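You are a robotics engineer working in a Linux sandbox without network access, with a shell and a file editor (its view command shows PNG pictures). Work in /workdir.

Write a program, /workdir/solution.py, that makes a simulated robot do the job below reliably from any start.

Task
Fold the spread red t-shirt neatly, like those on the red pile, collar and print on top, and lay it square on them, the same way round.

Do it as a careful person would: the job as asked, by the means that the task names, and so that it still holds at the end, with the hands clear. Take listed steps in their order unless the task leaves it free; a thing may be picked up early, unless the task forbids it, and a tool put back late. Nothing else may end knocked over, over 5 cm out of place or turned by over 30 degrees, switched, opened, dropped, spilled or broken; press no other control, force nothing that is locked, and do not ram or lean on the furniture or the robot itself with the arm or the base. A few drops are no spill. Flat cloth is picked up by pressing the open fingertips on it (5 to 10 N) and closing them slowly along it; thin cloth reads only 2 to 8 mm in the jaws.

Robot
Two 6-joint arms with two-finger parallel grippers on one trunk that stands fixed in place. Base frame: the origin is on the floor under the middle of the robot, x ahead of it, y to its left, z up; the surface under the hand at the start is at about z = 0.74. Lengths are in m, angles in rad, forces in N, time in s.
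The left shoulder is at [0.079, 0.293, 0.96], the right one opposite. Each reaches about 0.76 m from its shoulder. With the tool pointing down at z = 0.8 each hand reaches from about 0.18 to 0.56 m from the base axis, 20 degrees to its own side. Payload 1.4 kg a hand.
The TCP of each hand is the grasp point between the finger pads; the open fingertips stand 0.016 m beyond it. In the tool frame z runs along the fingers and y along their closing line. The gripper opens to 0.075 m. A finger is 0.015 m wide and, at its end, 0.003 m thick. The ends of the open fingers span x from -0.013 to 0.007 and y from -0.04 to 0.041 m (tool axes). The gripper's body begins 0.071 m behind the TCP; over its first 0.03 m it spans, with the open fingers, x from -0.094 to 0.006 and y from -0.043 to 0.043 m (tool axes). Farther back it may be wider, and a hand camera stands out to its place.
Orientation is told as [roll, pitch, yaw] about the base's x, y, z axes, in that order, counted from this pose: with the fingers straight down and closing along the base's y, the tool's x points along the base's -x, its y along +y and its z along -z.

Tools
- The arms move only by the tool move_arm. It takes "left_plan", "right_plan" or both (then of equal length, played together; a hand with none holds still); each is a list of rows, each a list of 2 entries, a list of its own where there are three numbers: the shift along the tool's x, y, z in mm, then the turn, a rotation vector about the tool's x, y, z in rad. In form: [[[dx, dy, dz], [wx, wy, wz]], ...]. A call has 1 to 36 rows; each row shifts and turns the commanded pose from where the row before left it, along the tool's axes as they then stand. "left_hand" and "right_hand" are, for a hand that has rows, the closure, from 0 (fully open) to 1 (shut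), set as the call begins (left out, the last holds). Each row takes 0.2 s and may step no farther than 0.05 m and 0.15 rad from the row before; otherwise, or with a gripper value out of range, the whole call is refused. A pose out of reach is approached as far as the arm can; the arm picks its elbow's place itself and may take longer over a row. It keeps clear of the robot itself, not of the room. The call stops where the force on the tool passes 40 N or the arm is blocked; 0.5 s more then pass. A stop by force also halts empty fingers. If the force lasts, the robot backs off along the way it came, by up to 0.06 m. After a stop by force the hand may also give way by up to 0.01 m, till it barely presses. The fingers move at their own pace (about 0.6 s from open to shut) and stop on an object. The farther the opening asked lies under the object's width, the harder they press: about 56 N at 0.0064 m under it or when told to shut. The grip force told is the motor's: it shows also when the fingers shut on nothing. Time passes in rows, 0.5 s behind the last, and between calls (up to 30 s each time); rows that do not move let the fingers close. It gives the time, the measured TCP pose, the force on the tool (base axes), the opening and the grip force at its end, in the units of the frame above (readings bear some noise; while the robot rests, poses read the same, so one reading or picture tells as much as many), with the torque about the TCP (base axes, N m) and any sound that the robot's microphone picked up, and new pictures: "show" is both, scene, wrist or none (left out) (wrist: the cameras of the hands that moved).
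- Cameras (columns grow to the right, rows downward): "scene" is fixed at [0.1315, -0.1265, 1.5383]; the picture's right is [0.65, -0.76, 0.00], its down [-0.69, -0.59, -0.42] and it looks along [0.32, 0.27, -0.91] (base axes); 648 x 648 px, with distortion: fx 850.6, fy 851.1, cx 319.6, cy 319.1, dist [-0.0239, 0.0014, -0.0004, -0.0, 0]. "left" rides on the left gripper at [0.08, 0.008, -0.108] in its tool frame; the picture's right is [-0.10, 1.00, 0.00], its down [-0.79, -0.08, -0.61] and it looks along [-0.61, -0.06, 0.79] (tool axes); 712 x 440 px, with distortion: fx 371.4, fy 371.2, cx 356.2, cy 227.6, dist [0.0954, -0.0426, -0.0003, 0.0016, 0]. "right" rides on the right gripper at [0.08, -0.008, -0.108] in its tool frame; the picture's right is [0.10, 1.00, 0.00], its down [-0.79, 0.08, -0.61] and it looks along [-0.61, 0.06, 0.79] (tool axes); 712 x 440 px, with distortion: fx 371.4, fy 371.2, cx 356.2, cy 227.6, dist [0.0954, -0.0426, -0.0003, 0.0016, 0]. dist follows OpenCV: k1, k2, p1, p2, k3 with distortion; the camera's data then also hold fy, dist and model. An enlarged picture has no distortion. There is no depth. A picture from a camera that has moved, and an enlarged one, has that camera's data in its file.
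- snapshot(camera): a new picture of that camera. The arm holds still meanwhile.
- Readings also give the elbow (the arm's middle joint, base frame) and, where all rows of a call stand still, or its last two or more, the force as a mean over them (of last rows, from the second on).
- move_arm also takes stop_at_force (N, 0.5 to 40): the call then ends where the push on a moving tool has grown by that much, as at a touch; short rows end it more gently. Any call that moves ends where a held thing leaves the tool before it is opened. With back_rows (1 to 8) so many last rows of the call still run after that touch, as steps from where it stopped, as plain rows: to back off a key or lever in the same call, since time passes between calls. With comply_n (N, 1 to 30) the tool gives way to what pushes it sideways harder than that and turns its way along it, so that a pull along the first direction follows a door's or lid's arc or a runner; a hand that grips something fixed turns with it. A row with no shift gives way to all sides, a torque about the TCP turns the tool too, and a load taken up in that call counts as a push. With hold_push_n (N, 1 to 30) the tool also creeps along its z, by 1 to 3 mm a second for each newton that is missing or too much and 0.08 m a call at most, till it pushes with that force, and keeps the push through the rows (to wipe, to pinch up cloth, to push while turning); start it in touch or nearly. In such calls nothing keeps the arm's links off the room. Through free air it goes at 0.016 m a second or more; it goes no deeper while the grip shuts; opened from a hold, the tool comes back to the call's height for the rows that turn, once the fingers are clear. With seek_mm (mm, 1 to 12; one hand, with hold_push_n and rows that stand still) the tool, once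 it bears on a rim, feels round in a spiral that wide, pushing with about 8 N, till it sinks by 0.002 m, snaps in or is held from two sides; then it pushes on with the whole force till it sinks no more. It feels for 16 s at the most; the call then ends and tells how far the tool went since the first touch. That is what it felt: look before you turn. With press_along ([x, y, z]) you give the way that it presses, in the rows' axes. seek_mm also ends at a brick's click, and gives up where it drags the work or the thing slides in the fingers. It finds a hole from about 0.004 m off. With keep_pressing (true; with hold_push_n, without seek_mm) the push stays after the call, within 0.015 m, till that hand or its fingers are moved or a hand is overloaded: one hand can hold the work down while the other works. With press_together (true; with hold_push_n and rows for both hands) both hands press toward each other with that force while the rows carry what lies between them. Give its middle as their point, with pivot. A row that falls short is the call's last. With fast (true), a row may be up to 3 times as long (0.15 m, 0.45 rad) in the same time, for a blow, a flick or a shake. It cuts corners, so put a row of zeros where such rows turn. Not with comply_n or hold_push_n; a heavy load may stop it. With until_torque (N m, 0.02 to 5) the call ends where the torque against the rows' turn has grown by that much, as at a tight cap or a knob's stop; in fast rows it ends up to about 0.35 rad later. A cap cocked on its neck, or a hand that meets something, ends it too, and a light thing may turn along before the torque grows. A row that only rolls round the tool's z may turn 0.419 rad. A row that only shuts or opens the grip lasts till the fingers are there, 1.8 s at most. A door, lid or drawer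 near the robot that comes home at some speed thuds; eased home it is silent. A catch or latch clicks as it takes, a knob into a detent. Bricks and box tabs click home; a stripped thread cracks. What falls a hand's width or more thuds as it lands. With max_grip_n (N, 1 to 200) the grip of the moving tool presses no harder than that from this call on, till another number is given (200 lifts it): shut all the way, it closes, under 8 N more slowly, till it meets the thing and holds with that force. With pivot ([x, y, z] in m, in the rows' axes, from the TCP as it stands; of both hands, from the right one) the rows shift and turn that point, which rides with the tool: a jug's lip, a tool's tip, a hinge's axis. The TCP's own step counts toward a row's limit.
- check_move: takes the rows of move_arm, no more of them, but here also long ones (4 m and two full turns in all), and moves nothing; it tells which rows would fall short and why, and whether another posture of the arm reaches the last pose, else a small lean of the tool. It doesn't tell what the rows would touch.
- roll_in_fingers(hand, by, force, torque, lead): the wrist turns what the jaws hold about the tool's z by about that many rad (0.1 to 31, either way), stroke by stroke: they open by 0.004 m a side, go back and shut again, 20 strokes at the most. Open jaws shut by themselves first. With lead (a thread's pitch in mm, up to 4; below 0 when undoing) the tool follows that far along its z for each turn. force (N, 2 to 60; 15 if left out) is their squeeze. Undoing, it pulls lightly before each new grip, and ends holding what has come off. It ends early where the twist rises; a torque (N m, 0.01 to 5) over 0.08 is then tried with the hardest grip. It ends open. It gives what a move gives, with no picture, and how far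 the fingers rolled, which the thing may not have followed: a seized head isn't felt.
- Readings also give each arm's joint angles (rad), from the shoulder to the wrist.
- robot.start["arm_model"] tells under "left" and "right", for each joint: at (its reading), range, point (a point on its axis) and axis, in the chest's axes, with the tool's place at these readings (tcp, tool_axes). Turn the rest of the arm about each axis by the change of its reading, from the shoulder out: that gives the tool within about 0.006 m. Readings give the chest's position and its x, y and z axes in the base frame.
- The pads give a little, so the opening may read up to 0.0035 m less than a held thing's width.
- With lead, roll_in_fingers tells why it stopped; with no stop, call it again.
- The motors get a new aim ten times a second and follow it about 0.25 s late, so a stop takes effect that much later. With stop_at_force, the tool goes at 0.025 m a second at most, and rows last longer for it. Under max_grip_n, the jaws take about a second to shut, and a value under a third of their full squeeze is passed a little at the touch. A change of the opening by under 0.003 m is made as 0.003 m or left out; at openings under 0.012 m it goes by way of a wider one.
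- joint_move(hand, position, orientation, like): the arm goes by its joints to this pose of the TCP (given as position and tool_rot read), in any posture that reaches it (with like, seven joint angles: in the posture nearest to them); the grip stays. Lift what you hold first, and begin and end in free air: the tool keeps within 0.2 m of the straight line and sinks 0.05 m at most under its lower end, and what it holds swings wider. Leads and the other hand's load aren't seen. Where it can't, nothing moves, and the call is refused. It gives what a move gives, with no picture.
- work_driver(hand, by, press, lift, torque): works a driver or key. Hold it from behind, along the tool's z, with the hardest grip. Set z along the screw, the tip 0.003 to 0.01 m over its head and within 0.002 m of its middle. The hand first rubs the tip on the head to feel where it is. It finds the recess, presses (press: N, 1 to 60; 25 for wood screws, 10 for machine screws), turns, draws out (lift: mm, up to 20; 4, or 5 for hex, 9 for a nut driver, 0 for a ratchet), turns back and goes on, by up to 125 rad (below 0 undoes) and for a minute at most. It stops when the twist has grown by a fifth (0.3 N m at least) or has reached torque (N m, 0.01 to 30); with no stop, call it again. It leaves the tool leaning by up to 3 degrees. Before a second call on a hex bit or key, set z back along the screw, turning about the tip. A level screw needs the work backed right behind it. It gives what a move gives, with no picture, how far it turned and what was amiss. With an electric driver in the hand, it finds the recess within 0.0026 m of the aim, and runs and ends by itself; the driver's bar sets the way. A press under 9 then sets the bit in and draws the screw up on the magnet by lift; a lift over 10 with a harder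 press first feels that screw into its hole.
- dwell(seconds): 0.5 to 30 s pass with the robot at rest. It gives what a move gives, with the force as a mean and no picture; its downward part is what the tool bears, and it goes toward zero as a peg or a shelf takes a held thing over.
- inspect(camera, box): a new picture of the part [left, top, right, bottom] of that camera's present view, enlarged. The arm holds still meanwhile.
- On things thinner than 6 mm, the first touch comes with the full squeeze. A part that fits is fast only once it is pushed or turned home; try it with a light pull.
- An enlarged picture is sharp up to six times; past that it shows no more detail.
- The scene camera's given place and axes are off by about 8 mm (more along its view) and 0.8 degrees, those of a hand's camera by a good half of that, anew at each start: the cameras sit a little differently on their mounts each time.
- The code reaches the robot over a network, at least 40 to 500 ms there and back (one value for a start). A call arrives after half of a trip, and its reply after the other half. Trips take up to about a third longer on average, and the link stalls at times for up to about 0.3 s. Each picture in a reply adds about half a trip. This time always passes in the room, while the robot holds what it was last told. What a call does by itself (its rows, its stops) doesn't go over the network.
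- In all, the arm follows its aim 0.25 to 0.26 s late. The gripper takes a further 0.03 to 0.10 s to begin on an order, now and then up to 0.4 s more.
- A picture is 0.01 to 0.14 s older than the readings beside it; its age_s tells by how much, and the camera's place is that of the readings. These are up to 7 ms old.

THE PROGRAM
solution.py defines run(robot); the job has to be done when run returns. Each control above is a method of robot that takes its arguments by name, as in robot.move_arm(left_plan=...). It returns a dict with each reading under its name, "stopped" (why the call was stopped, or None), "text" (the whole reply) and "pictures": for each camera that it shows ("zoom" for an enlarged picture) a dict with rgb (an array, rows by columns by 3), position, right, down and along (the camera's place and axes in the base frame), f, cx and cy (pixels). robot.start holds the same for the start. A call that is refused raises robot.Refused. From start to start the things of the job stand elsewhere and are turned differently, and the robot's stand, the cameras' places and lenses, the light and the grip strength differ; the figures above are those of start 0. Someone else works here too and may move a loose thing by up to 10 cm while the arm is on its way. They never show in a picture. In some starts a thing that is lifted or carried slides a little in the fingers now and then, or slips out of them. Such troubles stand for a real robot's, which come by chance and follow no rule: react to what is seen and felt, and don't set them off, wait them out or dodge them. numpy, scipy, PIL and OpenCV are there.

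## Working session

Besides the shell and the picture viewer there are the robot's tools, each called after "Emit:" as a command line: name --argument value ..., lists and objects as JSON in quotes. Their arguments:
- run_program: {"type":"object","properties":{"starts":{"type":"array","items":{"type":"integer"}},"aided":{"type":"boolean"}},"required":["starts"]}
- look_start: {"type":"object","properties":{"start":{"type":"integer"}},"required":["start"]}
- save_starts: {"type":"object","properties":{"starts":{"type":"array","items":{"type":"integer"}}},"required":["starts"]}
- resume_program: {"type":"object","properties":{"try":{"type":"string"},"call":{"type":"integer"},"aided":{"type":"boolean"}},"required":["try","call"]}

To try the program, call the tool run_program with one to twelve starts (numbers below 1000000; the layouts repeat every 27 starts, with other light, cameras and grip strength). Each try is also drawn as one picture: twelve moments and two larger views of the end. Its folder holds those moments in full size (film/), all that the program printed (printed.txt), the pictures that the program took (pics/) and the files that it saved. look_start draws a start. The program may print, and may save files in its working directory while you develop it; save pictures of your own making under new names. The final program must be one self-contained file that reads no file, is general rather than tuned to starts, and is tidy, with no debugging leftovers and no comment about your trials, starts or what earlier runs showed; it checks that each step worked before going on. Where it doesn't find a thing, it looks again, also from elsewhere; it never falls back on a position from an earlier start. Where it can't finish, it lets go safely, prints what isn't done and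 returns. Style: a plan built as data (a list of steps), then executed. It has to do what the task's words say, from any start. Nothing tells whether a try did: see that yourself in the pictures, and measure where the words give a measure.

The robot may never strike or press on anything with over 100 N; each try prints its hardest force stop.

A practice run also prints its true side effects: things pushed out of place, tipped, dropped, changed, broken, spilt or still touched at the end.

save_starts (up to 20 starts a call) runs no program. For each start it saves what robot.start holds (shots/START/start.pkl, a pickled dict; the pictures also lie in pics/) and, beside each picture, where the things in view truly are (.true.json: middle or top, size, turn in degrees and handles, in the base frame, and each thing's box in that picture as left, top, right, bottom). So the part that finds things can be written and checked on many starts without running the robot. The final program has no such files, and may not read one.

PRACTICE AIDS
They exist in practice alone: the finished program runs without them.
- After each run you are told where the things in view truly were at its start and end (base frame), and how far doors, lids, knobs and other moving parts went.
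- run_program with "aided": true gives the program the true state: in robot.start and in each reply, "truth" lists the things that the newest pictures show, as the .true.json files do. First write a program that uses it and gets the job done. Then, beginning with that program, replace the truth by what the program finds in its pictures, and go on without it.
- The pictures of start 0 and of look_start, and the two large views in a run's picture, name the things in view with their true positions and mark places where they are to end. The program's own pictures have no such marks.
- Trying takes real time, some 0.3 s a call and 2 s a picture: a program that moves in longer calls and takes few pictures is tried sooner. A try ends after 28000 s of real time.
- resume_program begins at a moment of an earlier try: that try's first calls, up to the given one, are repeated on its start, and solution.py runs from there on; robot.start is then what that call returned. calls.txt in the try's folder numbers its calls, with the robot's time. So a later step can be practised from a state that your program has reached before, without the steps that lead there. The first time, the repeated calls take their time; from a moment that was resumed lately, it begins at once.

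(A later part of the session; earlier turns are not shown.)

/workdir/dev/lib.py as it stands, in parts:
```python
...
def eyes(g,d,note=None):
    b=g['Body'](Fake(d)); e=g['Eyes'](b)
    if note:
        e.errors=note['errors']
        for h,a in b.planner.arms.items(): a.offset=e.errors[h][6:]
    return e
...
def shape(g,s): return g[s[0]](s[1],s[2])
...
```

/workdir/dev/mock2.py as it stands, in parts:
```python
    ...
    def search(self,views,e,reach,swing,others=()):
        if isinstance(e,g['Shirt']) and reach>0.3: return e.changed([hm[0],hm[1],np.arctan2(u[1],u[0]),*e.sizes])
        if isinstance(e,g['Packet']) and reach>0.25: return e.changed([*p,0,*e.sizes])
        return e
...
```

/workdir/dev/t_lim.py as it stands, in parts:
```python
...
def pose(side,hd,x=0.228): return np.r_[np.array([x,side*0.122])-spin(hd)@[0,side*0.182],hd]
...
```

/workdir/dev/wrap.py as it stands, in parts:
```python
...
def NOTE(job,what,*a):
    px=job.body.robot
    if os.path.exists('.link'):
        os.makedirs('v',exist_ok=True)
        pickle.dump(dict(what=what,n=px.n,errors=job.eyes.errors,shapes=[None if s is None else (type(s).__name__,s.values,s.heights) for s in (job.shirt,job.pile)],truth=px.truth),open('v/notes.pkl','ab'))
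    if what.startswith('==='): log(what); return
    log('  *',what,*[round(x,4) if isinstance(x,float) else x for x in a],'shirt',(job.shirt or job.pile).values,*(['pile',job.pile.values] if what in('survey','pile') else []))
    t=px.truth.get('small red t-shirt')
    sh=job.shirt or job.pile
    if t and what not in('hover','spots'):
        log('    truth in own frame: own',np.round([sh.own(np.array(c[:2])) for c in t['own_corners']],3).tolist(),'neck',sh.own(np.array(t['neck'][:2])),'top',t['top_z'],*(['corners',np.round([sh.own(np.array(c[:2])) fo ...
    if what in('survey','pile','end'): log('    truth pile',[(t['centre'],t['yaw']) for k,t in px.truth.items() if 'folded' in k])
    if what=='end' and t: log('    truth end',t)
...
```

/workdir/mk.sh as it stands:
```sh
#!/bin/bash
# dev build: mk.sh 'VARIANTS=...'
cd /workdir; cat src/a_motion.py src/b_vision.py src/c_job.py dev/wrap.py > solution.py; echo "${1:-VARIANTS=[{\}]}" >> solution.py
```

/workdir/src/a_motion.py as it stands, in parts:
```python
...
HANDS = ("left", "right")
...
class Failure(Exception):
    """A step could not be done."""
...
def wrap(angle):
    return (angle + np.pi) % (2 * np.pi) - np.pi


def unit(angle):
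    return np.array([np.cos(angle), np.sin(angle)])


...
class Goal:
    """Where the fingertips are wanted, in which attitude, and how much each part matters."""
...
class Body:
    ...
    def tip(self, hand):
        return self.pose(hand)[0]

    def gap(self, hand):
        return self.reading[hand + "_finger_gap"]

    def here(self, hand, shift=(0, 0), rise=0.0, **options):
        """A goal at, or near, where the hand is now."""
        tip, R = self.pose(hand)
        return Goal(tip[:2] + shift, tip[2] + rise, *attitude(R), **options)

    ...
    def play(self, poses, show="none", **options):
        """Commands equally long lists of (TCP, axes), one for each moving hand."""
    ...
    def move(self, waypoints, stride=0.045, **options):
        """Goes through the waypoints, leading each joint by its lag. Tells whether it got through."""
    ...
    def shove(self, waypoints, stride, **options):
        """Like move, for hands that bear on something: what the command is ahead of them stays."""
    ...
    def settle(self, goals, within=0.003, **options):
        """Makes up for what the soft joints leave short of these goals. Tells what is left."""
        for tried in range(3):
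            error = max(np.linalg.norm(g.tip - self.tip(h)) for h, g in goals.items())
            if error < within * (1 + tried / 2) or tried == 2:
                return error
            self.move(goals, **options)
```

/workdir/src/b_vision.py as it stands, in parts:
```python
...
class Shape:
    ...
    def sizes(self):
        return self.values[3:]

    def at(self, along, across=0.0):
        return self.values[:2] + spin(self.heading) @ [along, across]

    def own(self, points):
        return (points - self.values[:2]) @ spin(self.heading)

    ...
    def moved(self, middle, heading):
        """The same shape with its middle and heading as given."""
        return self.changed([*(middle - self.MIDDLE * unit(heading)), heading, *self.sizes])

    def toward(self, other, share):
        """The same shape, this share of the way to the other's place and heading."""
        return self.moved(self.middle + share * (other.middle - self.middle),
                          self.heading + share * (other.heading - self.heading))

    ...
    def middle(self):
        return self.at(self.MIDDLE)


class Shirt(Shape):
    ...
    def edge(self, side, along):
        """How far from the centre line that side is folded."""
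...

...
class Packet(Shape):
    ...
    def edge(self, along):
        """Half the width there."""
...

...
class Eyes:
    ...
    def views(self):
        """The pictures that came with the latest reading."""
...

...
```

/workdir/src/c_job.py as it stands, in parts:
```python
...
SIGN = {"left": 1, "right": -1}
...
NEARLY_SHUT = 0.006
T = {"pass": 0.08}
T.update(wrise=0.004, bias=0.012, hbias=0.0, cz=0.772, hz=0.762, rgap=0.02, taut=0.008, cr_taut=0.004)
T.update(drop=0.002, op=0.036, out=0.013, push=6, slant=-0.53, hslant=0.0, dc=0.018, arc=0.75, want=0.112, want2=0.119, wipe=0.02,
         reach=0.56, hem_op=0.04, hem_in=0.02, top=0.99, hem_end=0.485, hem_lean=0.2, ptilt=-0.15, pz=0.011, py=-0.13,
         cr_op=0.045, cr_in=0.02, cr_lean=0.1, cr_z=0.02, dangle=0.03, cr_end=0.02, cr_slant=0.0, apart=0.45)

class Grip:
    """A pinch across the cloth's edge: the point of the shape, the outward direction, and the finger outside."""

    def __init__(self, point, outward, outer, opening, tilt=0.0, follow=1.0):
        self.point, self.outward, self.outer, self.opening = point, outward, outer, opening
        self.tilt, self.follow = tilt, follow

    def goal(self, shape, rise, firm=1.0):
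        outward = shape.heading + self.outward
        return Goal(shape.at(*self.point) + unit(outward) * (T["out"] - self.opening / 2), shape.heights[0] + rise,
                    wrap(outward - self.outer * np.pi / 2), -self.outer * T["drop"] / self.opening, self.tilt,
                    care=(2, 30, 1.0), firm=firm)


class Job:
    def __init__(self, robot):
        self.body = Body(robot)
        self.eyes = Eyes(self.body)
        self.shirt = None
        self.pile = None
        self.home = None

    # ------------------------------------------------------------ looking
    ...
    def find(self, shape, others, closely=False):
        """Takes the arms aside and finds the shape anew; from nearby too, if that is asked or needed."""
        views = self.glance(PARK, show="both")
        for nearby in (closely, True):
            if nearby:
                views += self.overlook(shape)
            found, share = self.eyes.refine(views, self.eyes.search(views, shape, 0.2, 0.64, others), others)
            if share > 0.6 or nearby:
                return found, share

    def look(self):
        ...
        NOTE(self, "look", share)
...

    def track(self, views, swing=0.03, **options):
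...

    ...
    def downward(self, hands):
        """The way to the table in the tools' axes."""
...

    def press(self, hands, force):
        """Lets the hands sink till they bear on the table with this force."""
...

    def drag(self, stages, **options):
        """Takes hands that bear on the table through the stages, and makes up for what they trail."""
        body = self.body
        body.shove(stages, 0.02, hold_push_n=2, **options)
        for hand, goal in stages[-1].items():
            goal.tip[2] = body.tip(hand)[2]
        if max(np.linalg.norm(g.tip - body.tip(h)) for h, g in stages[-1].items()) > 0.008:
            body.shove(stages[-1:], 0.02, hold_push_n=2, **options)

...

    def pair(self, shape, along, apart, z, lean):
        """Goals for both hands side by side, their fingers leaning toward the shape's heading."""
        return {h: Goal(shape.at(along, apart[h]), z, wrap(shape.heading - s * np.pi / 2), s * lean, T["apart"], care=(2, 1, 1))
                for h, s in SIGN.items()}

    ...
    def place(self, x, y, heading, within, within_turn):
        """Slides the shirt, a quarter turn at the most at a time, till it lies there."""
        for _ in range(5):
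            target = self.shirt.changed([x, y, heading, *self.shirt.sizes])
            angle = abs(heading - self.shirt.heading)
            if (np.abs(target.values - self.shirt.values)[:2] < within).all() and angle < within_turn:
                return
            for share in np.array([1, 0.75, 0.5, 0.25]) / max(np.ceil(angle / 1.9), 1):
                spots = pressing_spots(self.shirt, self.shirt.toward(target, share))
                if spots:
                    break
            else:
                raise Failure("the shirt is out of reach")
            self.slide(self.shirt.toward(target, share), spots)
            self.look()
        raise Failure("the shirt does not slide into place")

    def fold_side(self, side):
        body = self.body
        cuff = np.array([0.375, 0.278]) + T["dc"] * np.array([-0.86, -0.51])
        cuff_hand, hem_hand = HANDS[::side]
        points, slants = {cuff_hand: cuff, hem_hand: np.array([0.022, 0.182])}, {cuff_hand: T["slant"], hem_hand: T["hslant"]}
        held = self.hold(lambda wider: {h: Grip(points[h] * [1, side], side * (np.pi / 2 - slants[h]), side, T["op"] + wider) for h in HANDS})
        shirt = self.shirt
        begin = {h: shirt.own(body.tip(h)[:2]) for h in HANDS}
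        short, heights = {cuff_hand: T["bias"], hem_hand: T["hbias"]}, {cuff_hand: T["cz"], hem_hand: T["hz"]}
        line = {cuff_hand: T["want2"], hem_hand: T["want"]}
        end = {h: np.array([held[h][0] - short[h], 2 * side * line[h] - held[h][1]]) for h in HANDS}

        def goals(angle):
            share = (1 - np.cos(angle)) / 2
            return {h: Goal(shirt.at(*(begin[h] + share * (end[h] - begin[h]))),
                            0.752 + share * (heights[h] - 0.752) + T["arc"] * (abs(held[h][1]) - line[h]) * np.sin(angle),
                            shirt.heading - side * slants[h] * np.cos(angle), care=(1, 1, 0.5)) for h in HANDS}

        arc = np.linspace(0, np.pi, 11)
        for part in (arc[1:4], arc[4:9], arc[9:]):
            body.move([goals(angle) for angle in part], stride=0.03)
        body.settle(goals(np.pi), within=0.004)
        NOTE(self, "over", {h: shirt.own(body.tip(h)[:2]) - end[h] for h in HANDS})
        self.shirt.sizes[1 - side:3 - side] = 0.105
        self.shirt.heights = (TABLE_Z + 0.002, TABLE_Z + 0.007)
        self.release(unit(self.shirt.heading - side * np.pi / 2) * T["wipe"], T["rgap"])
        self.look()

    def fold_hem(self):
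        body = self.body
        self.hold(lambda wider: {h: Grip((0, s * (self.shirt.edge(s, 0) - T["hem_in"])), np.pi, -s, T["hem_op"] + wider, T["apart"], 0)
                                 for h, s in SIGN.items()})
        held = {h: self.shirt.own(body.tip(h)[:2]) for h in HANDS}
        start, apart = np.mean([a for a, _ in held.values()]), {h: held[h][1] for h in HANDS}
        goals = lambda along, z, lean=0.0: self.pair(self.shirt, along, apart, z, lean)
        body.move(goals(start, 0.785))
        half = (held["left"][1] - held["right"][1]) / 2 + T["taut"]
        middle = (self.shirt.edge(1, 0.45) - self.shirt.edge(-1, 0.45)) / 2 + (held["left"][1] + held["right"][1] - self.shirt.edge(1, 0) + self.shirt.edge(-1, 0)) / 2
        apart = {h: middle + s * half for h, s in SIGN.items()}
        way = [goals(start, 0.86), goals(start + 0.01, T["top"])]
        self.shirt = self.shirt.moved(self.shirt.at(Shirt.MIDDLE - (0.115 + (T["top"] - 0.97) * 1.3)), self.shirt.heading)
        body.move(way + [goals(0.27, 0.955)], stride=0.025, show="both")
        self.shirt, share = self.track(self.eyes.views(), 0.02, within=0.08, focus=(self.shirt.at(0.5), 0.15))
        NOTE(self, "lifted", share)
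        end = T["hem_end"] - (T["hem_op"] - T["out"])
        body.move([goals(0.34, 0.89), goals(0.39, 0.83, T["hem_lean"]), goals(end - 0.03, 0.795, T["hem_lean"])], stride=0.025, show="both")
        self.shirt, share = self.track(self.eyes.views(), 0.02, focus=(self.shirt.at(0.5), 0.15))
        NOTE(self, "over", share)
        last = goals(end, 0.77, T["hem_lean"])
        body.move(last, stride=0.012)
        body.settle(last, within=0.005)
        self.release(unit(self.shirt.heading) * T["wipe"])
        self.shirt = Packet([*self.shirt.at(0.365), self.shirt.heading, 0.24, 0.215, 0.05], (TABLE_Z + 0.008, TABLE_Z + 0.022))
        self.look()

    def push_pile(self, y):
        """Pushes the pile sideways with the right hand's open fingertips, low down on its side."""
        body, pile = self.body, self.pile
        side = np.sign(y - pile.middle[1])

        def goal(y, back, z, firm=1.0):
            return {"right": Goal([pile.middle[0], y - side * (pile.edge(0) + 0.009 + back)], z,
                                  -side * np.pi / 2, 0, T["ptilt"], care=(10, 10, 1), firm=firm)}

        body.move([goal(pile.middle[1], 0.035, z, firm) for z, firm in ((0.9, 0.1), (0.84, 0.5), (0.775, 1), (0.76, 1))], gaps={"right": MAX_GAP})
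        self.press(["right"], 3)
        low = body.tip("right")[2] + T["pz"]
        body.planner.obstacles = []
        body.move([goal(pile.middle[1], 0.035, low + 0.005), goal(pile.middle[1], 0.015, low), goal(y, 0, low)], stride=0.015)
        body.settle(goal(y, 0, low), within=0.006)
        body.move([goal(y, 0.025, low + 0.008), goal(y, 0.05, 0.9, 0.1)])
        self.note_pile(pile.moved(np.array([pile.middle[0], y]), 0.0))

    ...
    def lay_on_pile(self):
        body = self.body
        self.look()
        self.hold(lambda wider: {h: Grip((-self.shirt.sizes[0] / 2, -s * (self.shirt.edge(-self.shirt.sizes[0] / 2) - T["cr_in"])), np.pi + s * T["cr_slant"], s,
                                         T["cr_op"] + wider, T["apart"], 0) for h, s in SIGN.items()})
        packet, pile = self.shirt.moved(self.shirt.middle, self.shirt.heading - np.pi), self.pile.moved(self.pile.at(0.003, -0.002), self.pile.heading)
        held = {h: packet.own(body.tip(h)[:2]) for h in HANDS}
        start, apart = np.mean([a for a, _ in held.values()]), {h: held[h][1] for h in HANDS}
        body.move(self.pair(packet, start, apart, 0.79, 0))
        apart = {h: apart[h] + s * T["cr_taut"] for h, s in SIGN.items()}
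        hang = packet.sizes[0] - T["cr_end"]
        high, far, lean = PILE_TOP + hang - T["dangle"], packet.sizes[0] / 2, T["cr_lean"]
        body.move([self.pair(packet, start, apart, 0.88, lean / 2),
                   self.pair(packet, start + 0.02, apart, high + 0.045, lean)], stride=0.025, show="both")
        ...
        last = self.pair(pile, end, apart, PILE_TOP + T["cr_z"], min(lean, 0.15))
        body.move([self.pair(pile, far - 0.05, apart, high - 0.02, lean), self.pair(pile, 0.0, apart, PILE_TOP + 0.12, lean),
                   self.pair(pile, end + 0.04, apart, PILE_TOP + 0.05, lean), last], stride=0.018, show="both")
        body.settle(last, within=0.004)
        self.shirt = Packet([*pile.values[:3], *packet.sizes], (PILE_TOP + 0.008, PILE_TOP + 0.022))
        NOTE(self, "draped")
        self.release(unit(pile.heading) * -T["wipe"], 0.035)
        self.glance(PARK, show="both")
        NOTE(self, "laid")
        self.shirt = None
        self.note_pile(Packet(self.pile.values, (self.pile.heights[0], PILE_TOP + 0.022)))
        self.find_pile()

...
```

View /workdir/runs/024_start1042/film.png

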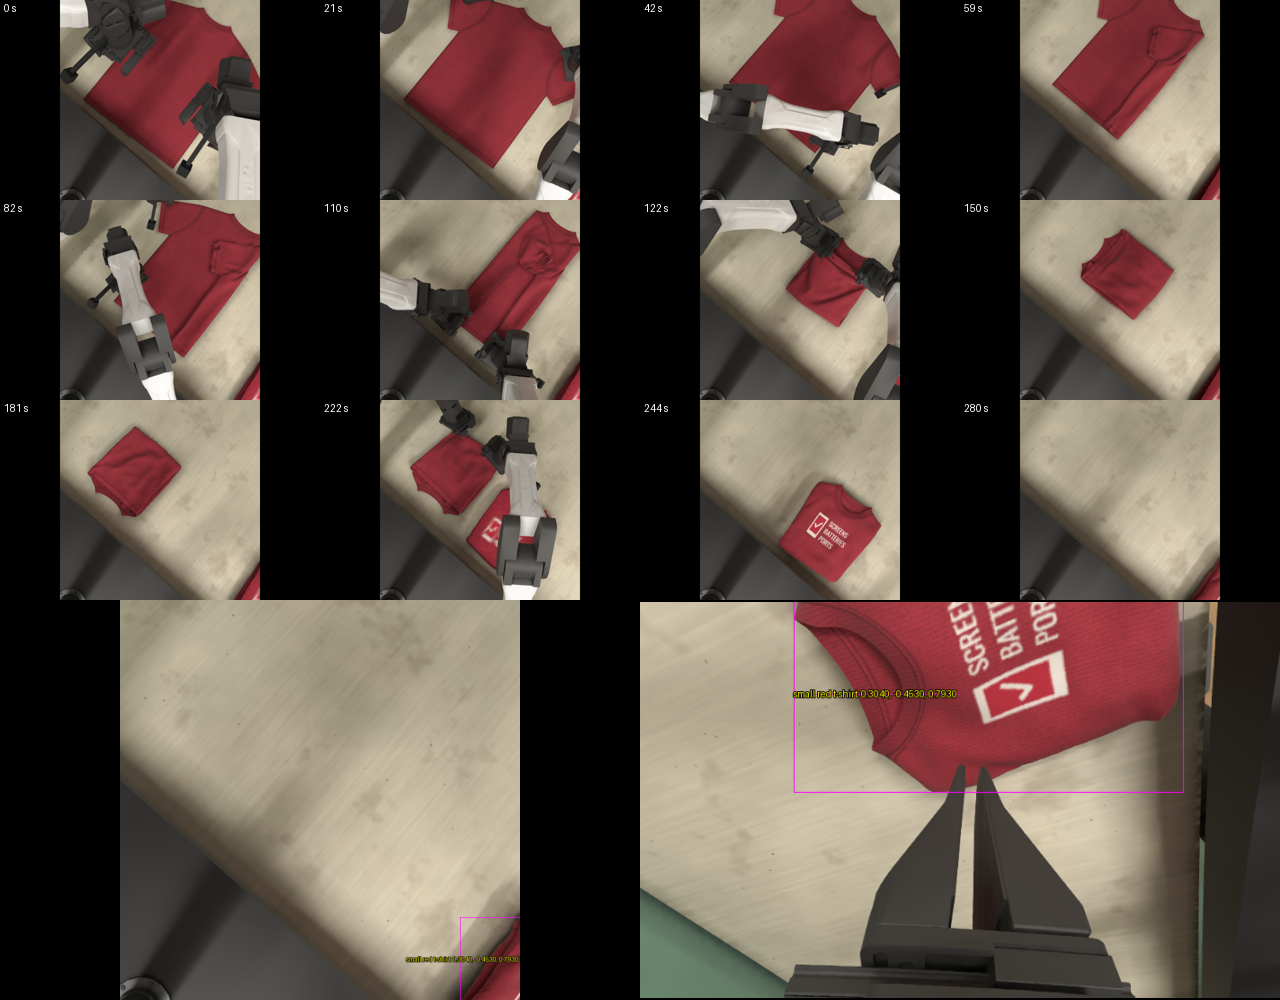

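```bash
cd /workdir && python3 - <<'EOF'
s=open('src/c_job.py').read()
a=s.index('class Grip:'); b=s.index('class Job:')
s=s[:a]+'''class Grip:
    """A pinch across the cloth's edge: the point of the shape, the outward direction, and the finger outside."""

    def __init__(self, point, outward, outer, opening, tilt=0.0, least=0.001, bias=None):
        self.point, self.outward, self.outer, self.opening = point, outward, outer, opening
        self.tilt, self.least = tilt, least
        self.layered = bias is not None
        self.bias = bias or 0.0

    def lean(self, drop):
        """The lean at which the outer fingertip stands this much lower than the inner."""
        return -self.outer * drop / self.opening

    def goal(self, shape, rise, firm=1.0):
        outward = shape.heading + self.outward
        return Goal(shape.at(*self.point) + unit(outward) * (T["out"] - self.opening / 2), shape.heights[0] + rise,
                    wrap(outward - self.outer * np.pi / 2), self.lean(T["rock"][1] if self.layered else T["drop"] + self.bias), self.tilt,
                    care=(2, 30, 1.0), firm=firm)


'''+s[b:]
a=s.index('    def drag(self'); b=s.index('    def pair(self')
s=s[:a]+'''    def drag(self, stages, push):
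        """Takes hands that bear on the table through the stages, and makes up for what they trail."""
        body = self.body
        body.shove(stages, 0.02, hold_push_n=push)
        for hand, goal in stages[-1].items():
            goal.tip[2] = body.tip(hand)[2]
        if max(np.linalg.norm(g.tip - body.tip(h)) for h, g in stages[-1].items()) > 0.008:
            body.shove(stages[-1:], 0.02, hold_push_n=push)

    def slide(self, target, spots):
        """Presses a hand on each spot of the shirt and slides it to the target."""
        body, shirt = self.body, self.shirt
        angle, packed = target.heading - shirt.heading, isinstance(shirt, Packet)

        def goals(spots, share, heights, firm=1.0):
            return {h: Goal(shirt.toward(target, share).at(*spots[h]), heights[h], -0.8 * s + (share - 0.5) * angle,
                            care=(1.5, 1.0, 1.0), firm=firm) for h, s in SIGN.items()}

        body.move([goals(spots, 0, dict.fromkeys(HANDS, shirt.heights[-1] + rise), firm)
                   for rise, firm in ((0.09, 0.1), (0.045, 0.5), (0.025, 1.0), (0.015, 1.0))], gaps=dict.fromkeys(HANDS, NEARLY_SHUT))
        self.press(HANDS, T["pdrag"] if packed else 3)
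        held, heights = {h: shirt.own(body.tip(h)[:2]) for h in HANDS}, {h: body.tip(h)[2] for h in HANDS}
        NOTE(self, "spots", spots, held)
        count = int(abs(angle) / 0.2) + 1
        self.drag([goals(held, (i + 1) / count, heights) for i in range(count)], T["pdrag"] if packed else 2)
        ends = {h: body.tip(h)[:2] for h in HANDS}
        body.move({h: body.here(h, rise=0.08, firm=0.3) for h in HANDS})
        self.shirt = target
        self.look()
        if packed:
            # The outline is nearly square, so a hand that kept its spot has to tell the quarter.
            quarters = [self.shirt.moved(self.shirt.middle, self.shirt.heading + k * np.pi / 2) for k in (0, -1, 1)]
            self.shirt = min(quarters, key=lambda s: min(np.linalg.norm(s.at(*held[h]) - ends[h]) for h in HANDS))
            if self.shirt is not quarters[0]:
                self.look()

    def level(self, grips):
        """Rocks hands that bear on their outer fingertip to the inner one, then to where both bear."""
        body = self.body

        def heights(side):
            return {h: body.tip(h)[2] + side * g.outer * g.opening / 2 * body.pose(h)[1][2, 1] for h, g in grips.items()}

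        def rock(drops):
            goals = {h: body.here(h, care=(2, 30, 1)) for h in grips}
            for hand, goal in goals.items():
                goal.angles[1] = grips[hand].lean(drops[hand])
            body.shove([goals] * 4, 0.02, hold_push_n=T["push"], press_along=self.downward(grips))

        table = heights(1)
        rock(dict.fromkeys(grips, T["rock"][0]))
        cloth = heights(-1)
        rock({h: cloth[h] - table[h] + g.bias for h, g in grips.items()})
        NOTE(self, "level", {h: np.array([cloth[h] - table[h], heights(-1)[h] - cloth[h], heights(1)[h] - table[h]]) * 1000 for h in grips})

    def pinch(self, grips):
        body = self.body
        body.move([{h: g.goal(self.shirt, rise, firm) for h, g in grips.items()}
                   for rise, firm in ((0.09, 0.1), (0.05, 0.5), (0.032, 1.0), (0.024, 1.0))],
                  gaps={h: g.opening for h, g in grips.items()}, show="wrist")
        seen = {v.name: self.track([v], 0.01, focus=(body.tip(v.name)[:2], 0.16)) for v in self.eyes.views()}
        NOTE(self, "hover", {h: (round(share, 2), self.shirt.own(s.at(*grips[h].point)) - grips[h].point) for h, (s, share) in seen.items()})
        local = {h: seen[h][0] if seen[h][1] > 0.5 and isinstance(self.shirt, Shirt) else self.shirt for h in grips}
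        goals = {h: g.goal(local[h], 0.014) for h, g in grips.items()}
        body.move(goals)
        body.settle(goals, within=0.005)
        self.press(grips, T["push"])
        if all(g.layered for g in grips.values()):
            self.level(grips)
        held = {h: local[h].own(body.tip(h)[:2]) - unit(g.outward) * g.opening / 2 for h, g in grips.items()}
        poses, before = {}, {h: body.tip(h)[:2] for h in grips}
        for hand, grip in grips.items():
            p, R = body.aim[hand]
            shift = np.r_[-unit(self.shirt.heading + grip.outward) * (T["follow"] if grip.layered else 1) * (grip.opening - 0.006) / 2, 0]
            poses[hand] = [(p + shift * min(i / 2, 1), R) for i in range(1, 5)]
        body.play(poses, hold_push_n=T["push"], gaps={h: 0 for h in grips}, show="both", press_along=self.downward(grips))
        for hand, grip in grips.items():
            # A hand that was drawn outward bore on its outer finger alone.
            grip.bias += -0.0012 if (body.tip(hand)[:2] - before[hand]) @ unit(self.shirt.heading + grip.outward) > 0.001 else 0.0012
        self.shirt, share = self.track(self.eyes.views(), 0.05)
        NOTE(self, "pinched", share, {h: self.shirt.own(body.tip(h)[:2]) for h in grips}, held)
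        return held

    def release(self, shift, gap=0.03, hands=HANDS):
        """Opens the hands, brushes the pinched bit of cloth over by this shift, and rises."""
        body = self.body
        body.move([{h: body.here(h, shift * share, T["wrise"] * share) for h in hands} for share in (0.1, 0.3, 0.6, 1.0)], gaps={h: gap for h in hands})
        body.move([{h: body.here(h, shift * 0.3, rise, firm=firm) for h in hands} for rise, firm in ((0.025, 0.5), (0.09, 0.1))])

    def hold(self, grips):
        held = {}
        for last in (False, False, True):
            held.update(self.pinch(grips))
            grips = {h: g for h, g in grips.items() if self.body.gap(h) < (0.0005 if last else g.least)}
            if not grips:
                return held
            self.release(unit(self.shirt.heading + next(iter(grips.values())).outward) * 0.012, hands=list(grips))
            for grip in grips.values():
                grip.opening += 0.003
        raise Failure("the cloth could not be pinched")

'''+s[b:]
s=s.replace('''            self.slide(self.shirt.toward(target, share), spots)
            self.look()
''','''            self.slide(self.shirt.toward(target, share), spots)
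''')
s=s.replace('self.eyes.search(views, shape, 0.2, 0.64, others)','self.eyes.search(views, shape, 0.2, 0.8, others)')
s=s.replace('''self.hold(lambda wider: {h: Grip(points[h] * [1, side], side * (np.pi / 2 - slants[h]), side, T["op"] + wider) for h in HANDS})''','''self.hold({h: Grip(points[h] * [1, side], side * (np.pi / 2 - slants[h]), side, T["op"]) for h in HANDS})''')
s=s.replace('''self.hold(lambda wider: {h: Grip((0, s * (self.shirt.edge(s, 0) - T["hem_in"])), np.pi, -s, T["hem_op"] + wider, T["apart"], 0)''','''self.hold({h: Grip((0, s * (self.shirt.edge(s, 0) - T["hem_in"])), np.pi, -s, T["hem_op"], T["apart"], 0.0021, T["hem_bias"])''')
s=s.replace('''self.hold(lambda wider: {h: Grip((-self.shirt.sizes[0] / 2''','''self.hold({h: Grip((-self.shirt.sizes[0] / 2''').replace('''T["cr_op"] + wider, T["apart"], 0)''','''T["cr_op"], T["apart"], 0.0029, T["cr_bias"])''')
s=s.replace('''T["arc"] * (abs(held''','''{cuff_hand: T["carc"], hem_hand: T["arc"]}[h] * (abs(held''')
s=s.replace('T.update(wrise=0.004, bias=0.012,','T.update(rock=(-0.003, 0.007), hem_bias=0.0, cr_bias=-0.001, follow=0.0, pdrag=4, carc=0.75)\nT.update(wrise=0.004, bias=0.014,')
s=s.replace('want=0.112, want2=0.119','want=0.111, want2=0.11').replace('cr_taut=0.004','cr_taut=0.007').replace('hem_end=0.485','hem_end=0.493').replace('self.pile.at(0.003, -0.002)','self.pile.at(0.008, -0.002)')
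s=s.replace('''        body.move([goal(pile.middle[1], 0.035, low + 0.005), goal(pile.middle[1], 0.015, low), goal(y, 0, low)], stride=0.015)
''','''        body.move(goal(pile.middle[1], 0.035, low + 0.008))
        body.move(goal(pile.middle[1], 0.015, low))
        for stage in np.linspace(pile.middle[1], y, int(abs(y - pile.middle[1]) / 0.13) + 2)[1:]:
            body.move(goal(stage, 0, low), stride=0.015)
''')
s=s.replace('''        NOTE(self, "laid")
''','''        NOTE(self, "laid")
        body.move({h: Goal(pile.at(0.15, s * 0.18), 0.81, -s * 1.5, tilt=0.1, firm=0.1) for h, s in SIGN.items()}, show="wrist")
        NOTE(self, "sides")
''')
open('src/c_job.py','w').write(s)
w=open('dev/wrap.py').read()
w=w.replace("what not in('hover','spots')","what not in('hover','spots','level','sides')")
open('dev/wrap.py','w').write(w)
EOF
./mk.sh 'VARIANTS=[dict(hem_bias=0.0,carc=0.75,cr_taut=0.006),dict(hem_bias=0.0008,carc=0.92,cr_taut=0.010,cr_bias=0.0),dict(hem_bias=-0.0008,carc=0.85,want2=0.112,cr_taut=0.008,cr_bias=-0.002)]' && OMP_NUM_THREADS=1 python3 dev/mock2.py 0 2>&1 | grep -E "Not|Error|start|cpu|File|MOCK|level|!!" | uniq | tail -22; sed -n 1,200p dev/mock2.py | head -80
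```

```text
      !! strain right [0.586 0.063 0.832] elbow 0.96 att [0.46 0.13 0.73] want [0.43 0.   0.  ]
      !! arms near 0.035
      !! strain right [0.585 0.09  0.772] elbow 0.88 att [0.63 0.25 0.75] want [0.53 0.   0.  ]
      !! arms near 0.035
      !! strain right [ 0.558 -0.015  0.762] elbow 0.94 att [ 0.8  -0.05  0.43] want [0.8 0.  0. ]
      !! arms near 0.035
      !! strain right [ 0.564 -0.136  0.755] elbow 1.13 att [ 0.8  -0.08  0.32] want [0.8 0.  0. ]
      !! arms near 0.035
      !! strain left [0.597 0.205 0.766] elbow 0.98 att [ 0.51 -0.06  0.35] want [ 0.53 -0.06  0.  ]
      !! arms near 0.035
      !! strain left [0.597 0.205 0.756] elbow 0.93 att [ 0.52 -0.06  0.33] want [ 0.53 -0.06  0.  ]
      !! strain left [0.602 0.133 0.84 ] elbow 0.98 att [ 0.29 -0.09  0.49] want [0.31 0.   0.  ]
      !! strain left [ 0.594 -0.062  0.831] elbow 0.96 att [-0.46 -0.09  0.76] want [-0.43  0.    0.  ]
      !! arms near 0.035
      !! strain left [ 0.592 -0.089  0.772] elbow 0.9 att [-0.63 -0.24  0.79] want [-0.53  0.    0.  ]
      !! arms near 0.035
  * level {'left': array([1.543, 2.264, 2.265]), 'right': array([1.514, 2.251, 2.252])} shirt [ 0.235 -0.06   0.     0.105  0.105  0.105  0.105]
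      !! arms near 0.035
      !! arms near 0.036
      !! arms near 0.035
  * level {'left': array([2.103, 2.062, 3.064]), 'right': array([1.811, 1.895, 2.898])} shirt [0.35  0.14  3.142 0.24  0.215 0.05 ]
cpu 6.0 sim 254
# kinematic dry run with a fake, ideal Eyes
import sys,pickle,json,numpy as np,time
sys.path.insert(0,'dev')
from mock import Mock
src=open('solution.py').read()
for no in map(int,sys.argv[1:]):
    g={'__name__':'sol'}; exec(src,g); g['startno']=lambda:no
    m=Mock(no); T=m.start.pop('truth')+json.load(open(f'shots/{no%27}/pics/000_scene.true.json'))['things']
    t=[t for t in T if 'small' in t['name']][0]; c=np.array(t['own_corners']); hm=(c[0]+c[1])/2; u=np.array(t['neck'])-hm
    p=([t['centre'][:2] for t in T if 'folded' in t['name']]+[[0.332,-0.511]])[0]
    E=g['Eyes']; m.start['pictures']={}
    def search(self,views,e,reach,swing,others=()):
        if isinstance(e,g['Shirt']) and reach>0.3: return e.changed([hm[0],hm[1],np.arctan2(u[1],u[0]),*e.sizes])
        if isinstance(e,g['Packet']) and reach>0.25: return e.changed([*p,0,*e.sizes])
        return e
    E.search=search; E.refine=lambda s,v,sh,*a,**k:(sh,1.0); E.calibrate=lambda s,v,sh,o:(sh,0.001); E.views=lambda s:[type('V',(),{'name':h}) for h in ('left','right')]
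    PL=g['Planner']; _route=PL.route
    def route(self,way,q,stride):
        out=_route(self,way,q,stride)
        for h,go in way[-1].items():
            tip,R=self.pose(out[-1],h); e=np.linalg.norm(tip-go.tip); a=g['wrap'](g['attitude'](R)-go.angles)
            if (go.firm>=0.5 and e>0.003) or abs(a[0])>0.2 or (go.care[1]>10 and abs(a[1])>0.02): print('      !! miss',h,go.tip,round(e,4),a.round(2))
        for h,go in way[-1].items():
            a=g['attitude'](self.pose(out[-1],h)[1]); el=self.joints(out[-1],h)[2]
            if go.firm>=0.5 and (el<0.85 or np.abs(a-go.angles)[1:].max()>0.3): print('      !! strain',h,go.tip,'elbow',round(el,2),'att',a.round(2),'want',go.angles.round(2))
        B=[self.arms[h].place(self.joints(np.array(out),h))[2] for h in g['HANDS']]; r=g['RADII']
        d=(np.linalg.norm(B[0][:,:,None]-B[1][:,None],axis=-1)-r[:,None]-r[None]).min()
        if d<0.036: print('      !! arms near',round(d,3))
        return out
    PL.route=route
    print('== start',no); t0=time.process_time(); g['run'](m); print('cpu',round(time.process_time()-t0,1),'sim',round(m.t))
```

Emit:
run_program --starts '[1050,1051,1052,1053,1054,1055,1056,1057,1058,1059,1060,1061]' --aided true

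```text
start 1050: the program ran to its end; ended at 292 s after 122 calls; force stops 0; side effects: none; picture: runs/025_start1050/film.png
truly, at the start (base frame, m): small red t-shirt middle [0.529, -0.121, 0.742], its own corners (two of the hem, then the upper outer ends) [[0.284, -0.323, 0.742], [0.256, 0.041, 0.743], [0.634, 0.163, 0.743], [0.677, -0.384, 0.743]], the middle of its top edge [0.752, -0.103, 0.742], 100% lying open; folded red t-shirt middle [0.382, -0.561, 0.771], turned -89.0 degrees; folded red t-shirt middle [0.379, -0.558, 0.75], turned -91.0 degrees
truly, at the end (base frame, m): small red t-shirt middle [0.402, -0.596, 0.788], its own corners (two of the hem, then the upper outer ends) [[0.52, -0.51, 0.786], [0.529, -0.66, 0.767], [0.435, -0.552, 0.795], [0.451, -0.65, 0.794]], the middle of its top edge [0.521, -0.574, 0.786], 28% lying open; folded red t-shirt middle [0.406, -0.561, 0.771], turned -84.0 degrees; folded red t-shirt middle [0.405, -0.545, 0.75], turned -85.0 degrees

start 1051: the program ran to its end; ended at 280 s after 124 calls; force stops 0; side effects: tee pile was pushed out of place; tee pile was pushed out of place; picture: runs/025_start1051/film.png
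truly, at the start (base frame, m): small red t-shirt middle [0.488, -0.076, 0.742], its own corners (two of the hem, then the upper outer ends) [[0.233, -0.265, 0.742], [0.223, 0.099, 0.743], [0.607, 0.202, 0.743], [0.622, -0.347, 0.743]], the middle of its top edge [0.712, -0.07, 0.742], 100% lying open
truly, at the end (base frame, m): small red t-shirt middle [0.288, -0.3, 0.781], its own corners (two of the hem, then the upper outer ends) [[0.375, -0.148, 0.784], [0.397, -0.299, 0.764], [0.316, -0.351, 0.788], [0.294, -0.348, 0.767]], the middle of its top edge [0.41, -0.387, 0.764], 25% lying open; folded red t-shirt middle [0.338, -0.281, 0.75], turned -102.0 degrees; folded red t-shirt middle [0.351, -0.092, 0.762], turned -96.0 degrees

start 1052: the program ran to its end; ended at 294 s after 120 calls; force stops 0; side effects: none; picture: runs/025_start1052/film.png
truly, at the start (base frame, m): small red t-shirt middle [0.463, 0.093, 0.742], its own corners (two of the hem, then the upper outer ends) [[0.197, -0.081, 0.742], [0.21, 0.283, 0.743], [0.599, 0.363, 0.743], [0.581, -0.186, 0.743]], the middle of its top edge [0.687, 0.085, 0.742], 100% lying open; folded red t-shirt middle [0.332, -0.411, 0.771], turned -89.0 degrees; folded red t-shirt middle [0.329, -0.408, 0.75], turned -91.0 degrees
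truly, at the end (base frame, m): small red t-shirt middle [0.366, -0.433, 0.79], its own corners (two of the hem, then the upper outer ends) [[0.488, -0.349, 0.787], [0.447, -0.523, 0.747], [0.412, -0.401, 0.79], [0.394, -0.475, 0.799]], the middle of its top edge [0.496, -0.454, 0.777], 29% lying open; folded red t-shirt middle [0.369, -0.398, 0.771], turned -89.0 degrees; folded red t-shirt middle [0.364, -0.386, 0.75], turned -87.0 degrees

start 1053: the program ran to its end; ended at 300 s after 122 calls; force stops 1, the hardest at 40 N; side effects: none; picture: runs/025_start1053/film.png
truly, at the start (base frame, m): small red t-shirt middle [0.491, 0.054, 0.742], its own corners (two of the hem, then the upper outer ends) [[0.21, -0.093, 0.742], [0.257, 0.268, 0.743], [0.653, 0.309, 0.743], [0.581, -0.235, 0.743]], the middle of its top edge [0.713, 0.024, 0.742], 100% lying open; folded red t-shirt middle [0.332, -0.411, 0.771], turned -89.0 degrees; folded red t-shirt middle [0.329, -0.408, 0.75], turned -91.0 degrees
truly, at the end (base frame, m): small red t-shirt middle [0.344, -0.412, 0.795], its own corners (two of the hem, then the upper outer ends) [[0.467, -0.344, 0.795], [0.432, -0.504, 0.786], [0.359, -0.364, 0.797], [0.37, -0.452, 0.8]], the middle of its top edge [0.47, -0.403, 0.782], 28% lying open; folded red t-shirt middle [0.351, -0.408, 0.771], turned -90.0 degrees; folded red t-shirt middle [0.353, -0.4, 0.75], turned -89.0 degrees

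start 1054: the program ran to its end; ended at 320 s after 121 calls; force stops 0; side effects: none; picture: runs/025_start1054/film.png
truly, at the start (base frame, m): small red t-shirt middle [0.467, 0.059, 0.742], its own corners (two of the hem, then the upper outer ends) [[0.246, -0.17, 0.742], [0.177, 0.189, 0.743], [0.54, 0.352, 0.743], [0.643, -0.187, 0.743]], the middle of its top edge [0.687, 0.101, 0.742], 100% lying open; folded red t-shirt middle [0.332, -0.411, 0.771], turned -89.0 degrees; folded red t-shirt middle [0.329, -0.408, 0.75], turned -91.0 degrees
truly, at the end (base frame, m): small red t-shirt middle [0.342, -0.43, 0.797], its own corners (two of the hem, then the upper outer ends) [[0.474, -0.394, 0.79], [0.417, -0.507, 0.786], [0.353, -0.38, 0.796], [0.354, -0.488, 0.81]], the middle of its top edge [0.464, -0.44, 0.783], 26% lying open; folded red t-shirt middle [0.351, -0.412, 0.771], turned -96.0 degrees; folded red t-shirt middle [0.347, -0.414, 0.75], turned -94.0 degrees

start 1055: the program ran to its end; ended at 283 s after 120 calls; force stops 0; side effects: none; picture: runs/025_start1055/film.png
truly, at the start (base frame, m): small red t-shirt middle [0.49, 0.011, 0.742], its own corners (two of the hem, then the upper outer ends) [[0.242, -0.186, 0.742], [0.22, 0.178, 0.743], [0.6, 0.293, 0.743], [0.633, -0.255, 0.743]], the middle of its top edge [0.714, 0.025, 0.742], 100% lying open; folded red t-shirt middle [0.332, -0.461, 0.771], turned -89.0 degrees; folded red t-shirt middle [0.329, -0.458, 0.75], turned -91.0 degrees
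truly, at the end (base frame, m): small red t-shirt middle [0.357, -0.5, 0.784], its own corners (two of the hem, then the upper outer ends) [[0.485, -0.451, 0.787], [0.458, -0.566, 0.742], [0.384, -0.467, 0.792], [0.368, -0.555, 0.794]], the middle of its top edge [0.481, -0.527, 0.778], 27% lying open; folded red t-shirt middle [0.358, -0.449, 0.771], turned -90.0 degrees; folded red t-shirt middle [0.357, -0.424, 0.75], turned -86.0 degrees

start 1056: the program ran to its end; ended at 310 s after 122 calls; force stops 0; side effects: none; picture: runs/025_start1056/film.png
truly, at the start (base frame, m): small red t-shirt middle [0.467, 0.096, 0.742], its own corners (two of the hem, then the upper outer ends) [[0.216, -0.098, 0.742], [0.199, 0.267, 0.743], [0.581, 0.376, 0.743], [0.606, -0.172, 0.743]], the middle of its top edge [0.691, 0.107, 0.742], 100% lying open; folded red t-shirt middle [0.383, -0.411, 0.771], turned -89.0 degrees; folded red t-shirt middle [0.38, -0.407, 0.75], turned -91.0 degrees
truly, at the end (base frame, m): small red t-shirt middle [0.404, -0.443, 0.79], its own corners (two of the hem, then the upper outer ends) [[0.529, -0.386, 0.791], [0.496, -0.545, 0.747], [0.451, -0.398, 0.797], [0.443, -0.485, 0.792]], the middle of its top edge [0.532, -0.444, 0.783], 28% lying open; folded red t-shirt middle [0.416, -0.413, 0.771], turned -94.0 degrees; folded red t-shirt middle [0.405, -0.415, 0.75], turned -95.0 degrees

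start 1057: the program ran to its end; ended at 309 s after 134 calls; force stops 0; side effects: none; picture: runs/025_start1057/film.png
truly, at the start (base frame, m): small red t-shirt middle [0.486, 0.088, 0.742], its own corners (two of the hem, then the upper outer ends) [[0.179, 0.008, 0.742], [0.307, 0.35, 0.743], [0.701, 0.3, 0.743], [0.509, -0.214, 0.743]], the middle of its top edge [0.696, 0.009, 0.742], 100% lying open; folded red t-shirt middle [0.333, -0.411, 0.771], turned -89.0 degrees; folded red t-shirt middle [0.33, -0.407, 0.75], turned -91.0 degrees
truly, at the end (base frame, m): small red t-shirt middle [0.363, -0.426, 0.792], its own corners (two of the hem, then the upper outer ends) [[0.499, -0.348, 0.78], [0.475, -0.515, 0.783], [0.389, -0.376, 0.796], [0.361, -0.497, 0.794]], the middle of its top edge [0.484, -0.435, 0.786], 28% lying open; folded red t-shirt middle [0.372, -0.403, 0.771], turned -94.0 degrees; folded red t-shirt middle [0.362, -0.406, 0.75], turned -94.0 degrees

start 1058: the program ran to its end; ended at 274 s after 121 calls; force stops 1, the hardest at 40 N; side effects: none; picture: runs/025_start1058/film.png
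truly, at the start (base frame, m): small red t-shirt middle [0.456, -0.009, 0.742], its own corners (two of the hem, then the upper outer ends) [[0.228, -0.23, 0.742], [0.171, 0.13, 0.743], [0.538, 0.282, 0.743], [0.624, -0.26, 0.743]], the middle of its top edge [0.677, 0.027, 0.742], 100% lying open; folded red t-shirt middle [0.332, -0.511, 0.771], turned -89.0 degrees; folded red t-shirt middle [0.329, -0.508, 0.75], turned -91.0 degrees
truly, at the end (base frame, m): small red t-shirt middle [0.315, -0.546, 0.794], its own corners (two of the hem, then the upper outer ends) [[0.422, -0.451, 0.787], [0.409, -0.628, 0.773], [0.353, -0.503, 0.789], [0.328, -0.595, 0.813]], the middle of its top edge [0.446, -0.55, 0.777], 28% lying open; folded red t-shirt middle [0.322, -0.511, 0.771], turned -95.0 degrees; folded red t-shirt middle [0.326, -0.513, 0.75], turned -94.0 degrees

start 1059: the program ran to its end; ended at 316 s after 130 calls; force stops 0; side effects: tee pile was pushed out of place; tee pile was pushed out of place; picture: runs/025_start1059/film.png
truly, at the start (base frame, m): small red t-shirt middle [0.481, 0.003, 0.742], its own corners (two of the hem, then the upper outer ends) [[0.243, -0.207, 0.742], [0.203, 0.155, 0.743], [0.577, 0.29, 0.743], [0.638, -0.256, 0.743]], the middle of its top edge [0.704, 0.028, 0.742], 100% lying open; folded red t-shirt middle [0.332, -0.461, 0.771], turned -89.0 degrees; folded red t-shirt middle [0.329, -0.458, 0.75], turned -91.0 degrees
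truly, at the end (base frame, m): small red t-shirt middle [0.376, -0.55, 0.772], its own corners (two of the hem, then the upper outer ends) [[0.51, -0.53, 0.775], [0.437, -0.592, 0.742], [0.436, -0.558, 0.772], [0.407, -0.588, 0.779]], the middle of its top edge [0.475, -0.585, 0.744], 27% lying open; folded red t-shirt middle [0.385, -0.466, 0.768], turned -96.0 degrees; folded red t-shirt middle [0.357, -0.348, 0.75], turned -103.0 degrees

start 1060: the program ran to its end; ended at 281 s after 118 calls; force stops 0; side effects: none; picture: runs/025_start1060/film.png
truly, at the start (base frame, m): small red t-shirt middle [0.454, -0.003, 0.742], its own corners (two of the hem, then the upper outer ends) [[0.221, -0.218, 0.742], [0.172, 0.143, 0.743], [0.544, 0.286, 0.743], [0.616, -0.258, 0.743]], the middle of its top edge [0.676, 0.027, 0.742], 100% lying open; folded red t-shirt middle [0.332, -0.461, 0.771], turned -89.0 degrees; folded red t-shirt middle [0.329, -0.458, 0.75], turned -91.0 degrees
truly, at the end (base frame, m): small red t-shirt middle [0.304, -0.535, 0.78], its own corners (two of the hem, then the upper outer ends) [[0.423, -0.474, 0.792], [0.374, -0.615, 0.745], [0.329, -0.49, 0.786], [0.318, -0.588, 0.772]], the middle of its top edge [0.451, -0.542, 0.78], 26% lying open; folded red t-shirt middle [0.339, -0.459, 0.771], turned -93.0 degrees; folded red t-shirt middle [0.337, -0.451, 0.75], turned -89.0 degrees

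start 1061: the program ran to its end; ended at 303 s after 127 calls; force stops 0; side effects: none; picture: runs/025_start1061/film.png
truly, at the start (base frame, m): small red t-shirt middle [0.51, 0.151, 0.742], its own corners (two of the hem, then the upper outer ends) [[0.228, 0.006, 0.742], [0.278, 0.367, 0.743], [0.673, 0.405, 0.743], [0.598, -0.139, 0.743]], the middle of its top edge [0.732, 0.12, 0.742], 100% lying open; folded red t-shirt middle [0.382, -0.361, 0.771], turned -89.0 degrees; folded red t-shirt middle [0.379, -0.358, 0.75], turned -91.0 degrees
truly, at the end (base frame, m): small red t-shirt middle [0.387, -0.383, 0.795], its own corners (two of the hem, then the upper outer ends) [[0.529, -0.329, 0.788], [0.483, -0.482, 0.782], [0.411, -0.344, 0.793], [0.391, -0.433, 0.811]], the middle of its top edge [0.505, -0.382, 0.789], 26% lying open; folded red t-shirt middle [0.396, -0.366, 0.771], turned -95.0 degrees; folded red t-shirt middle [0.394, -0.371, 0.75], turned -95.0 degrees
```

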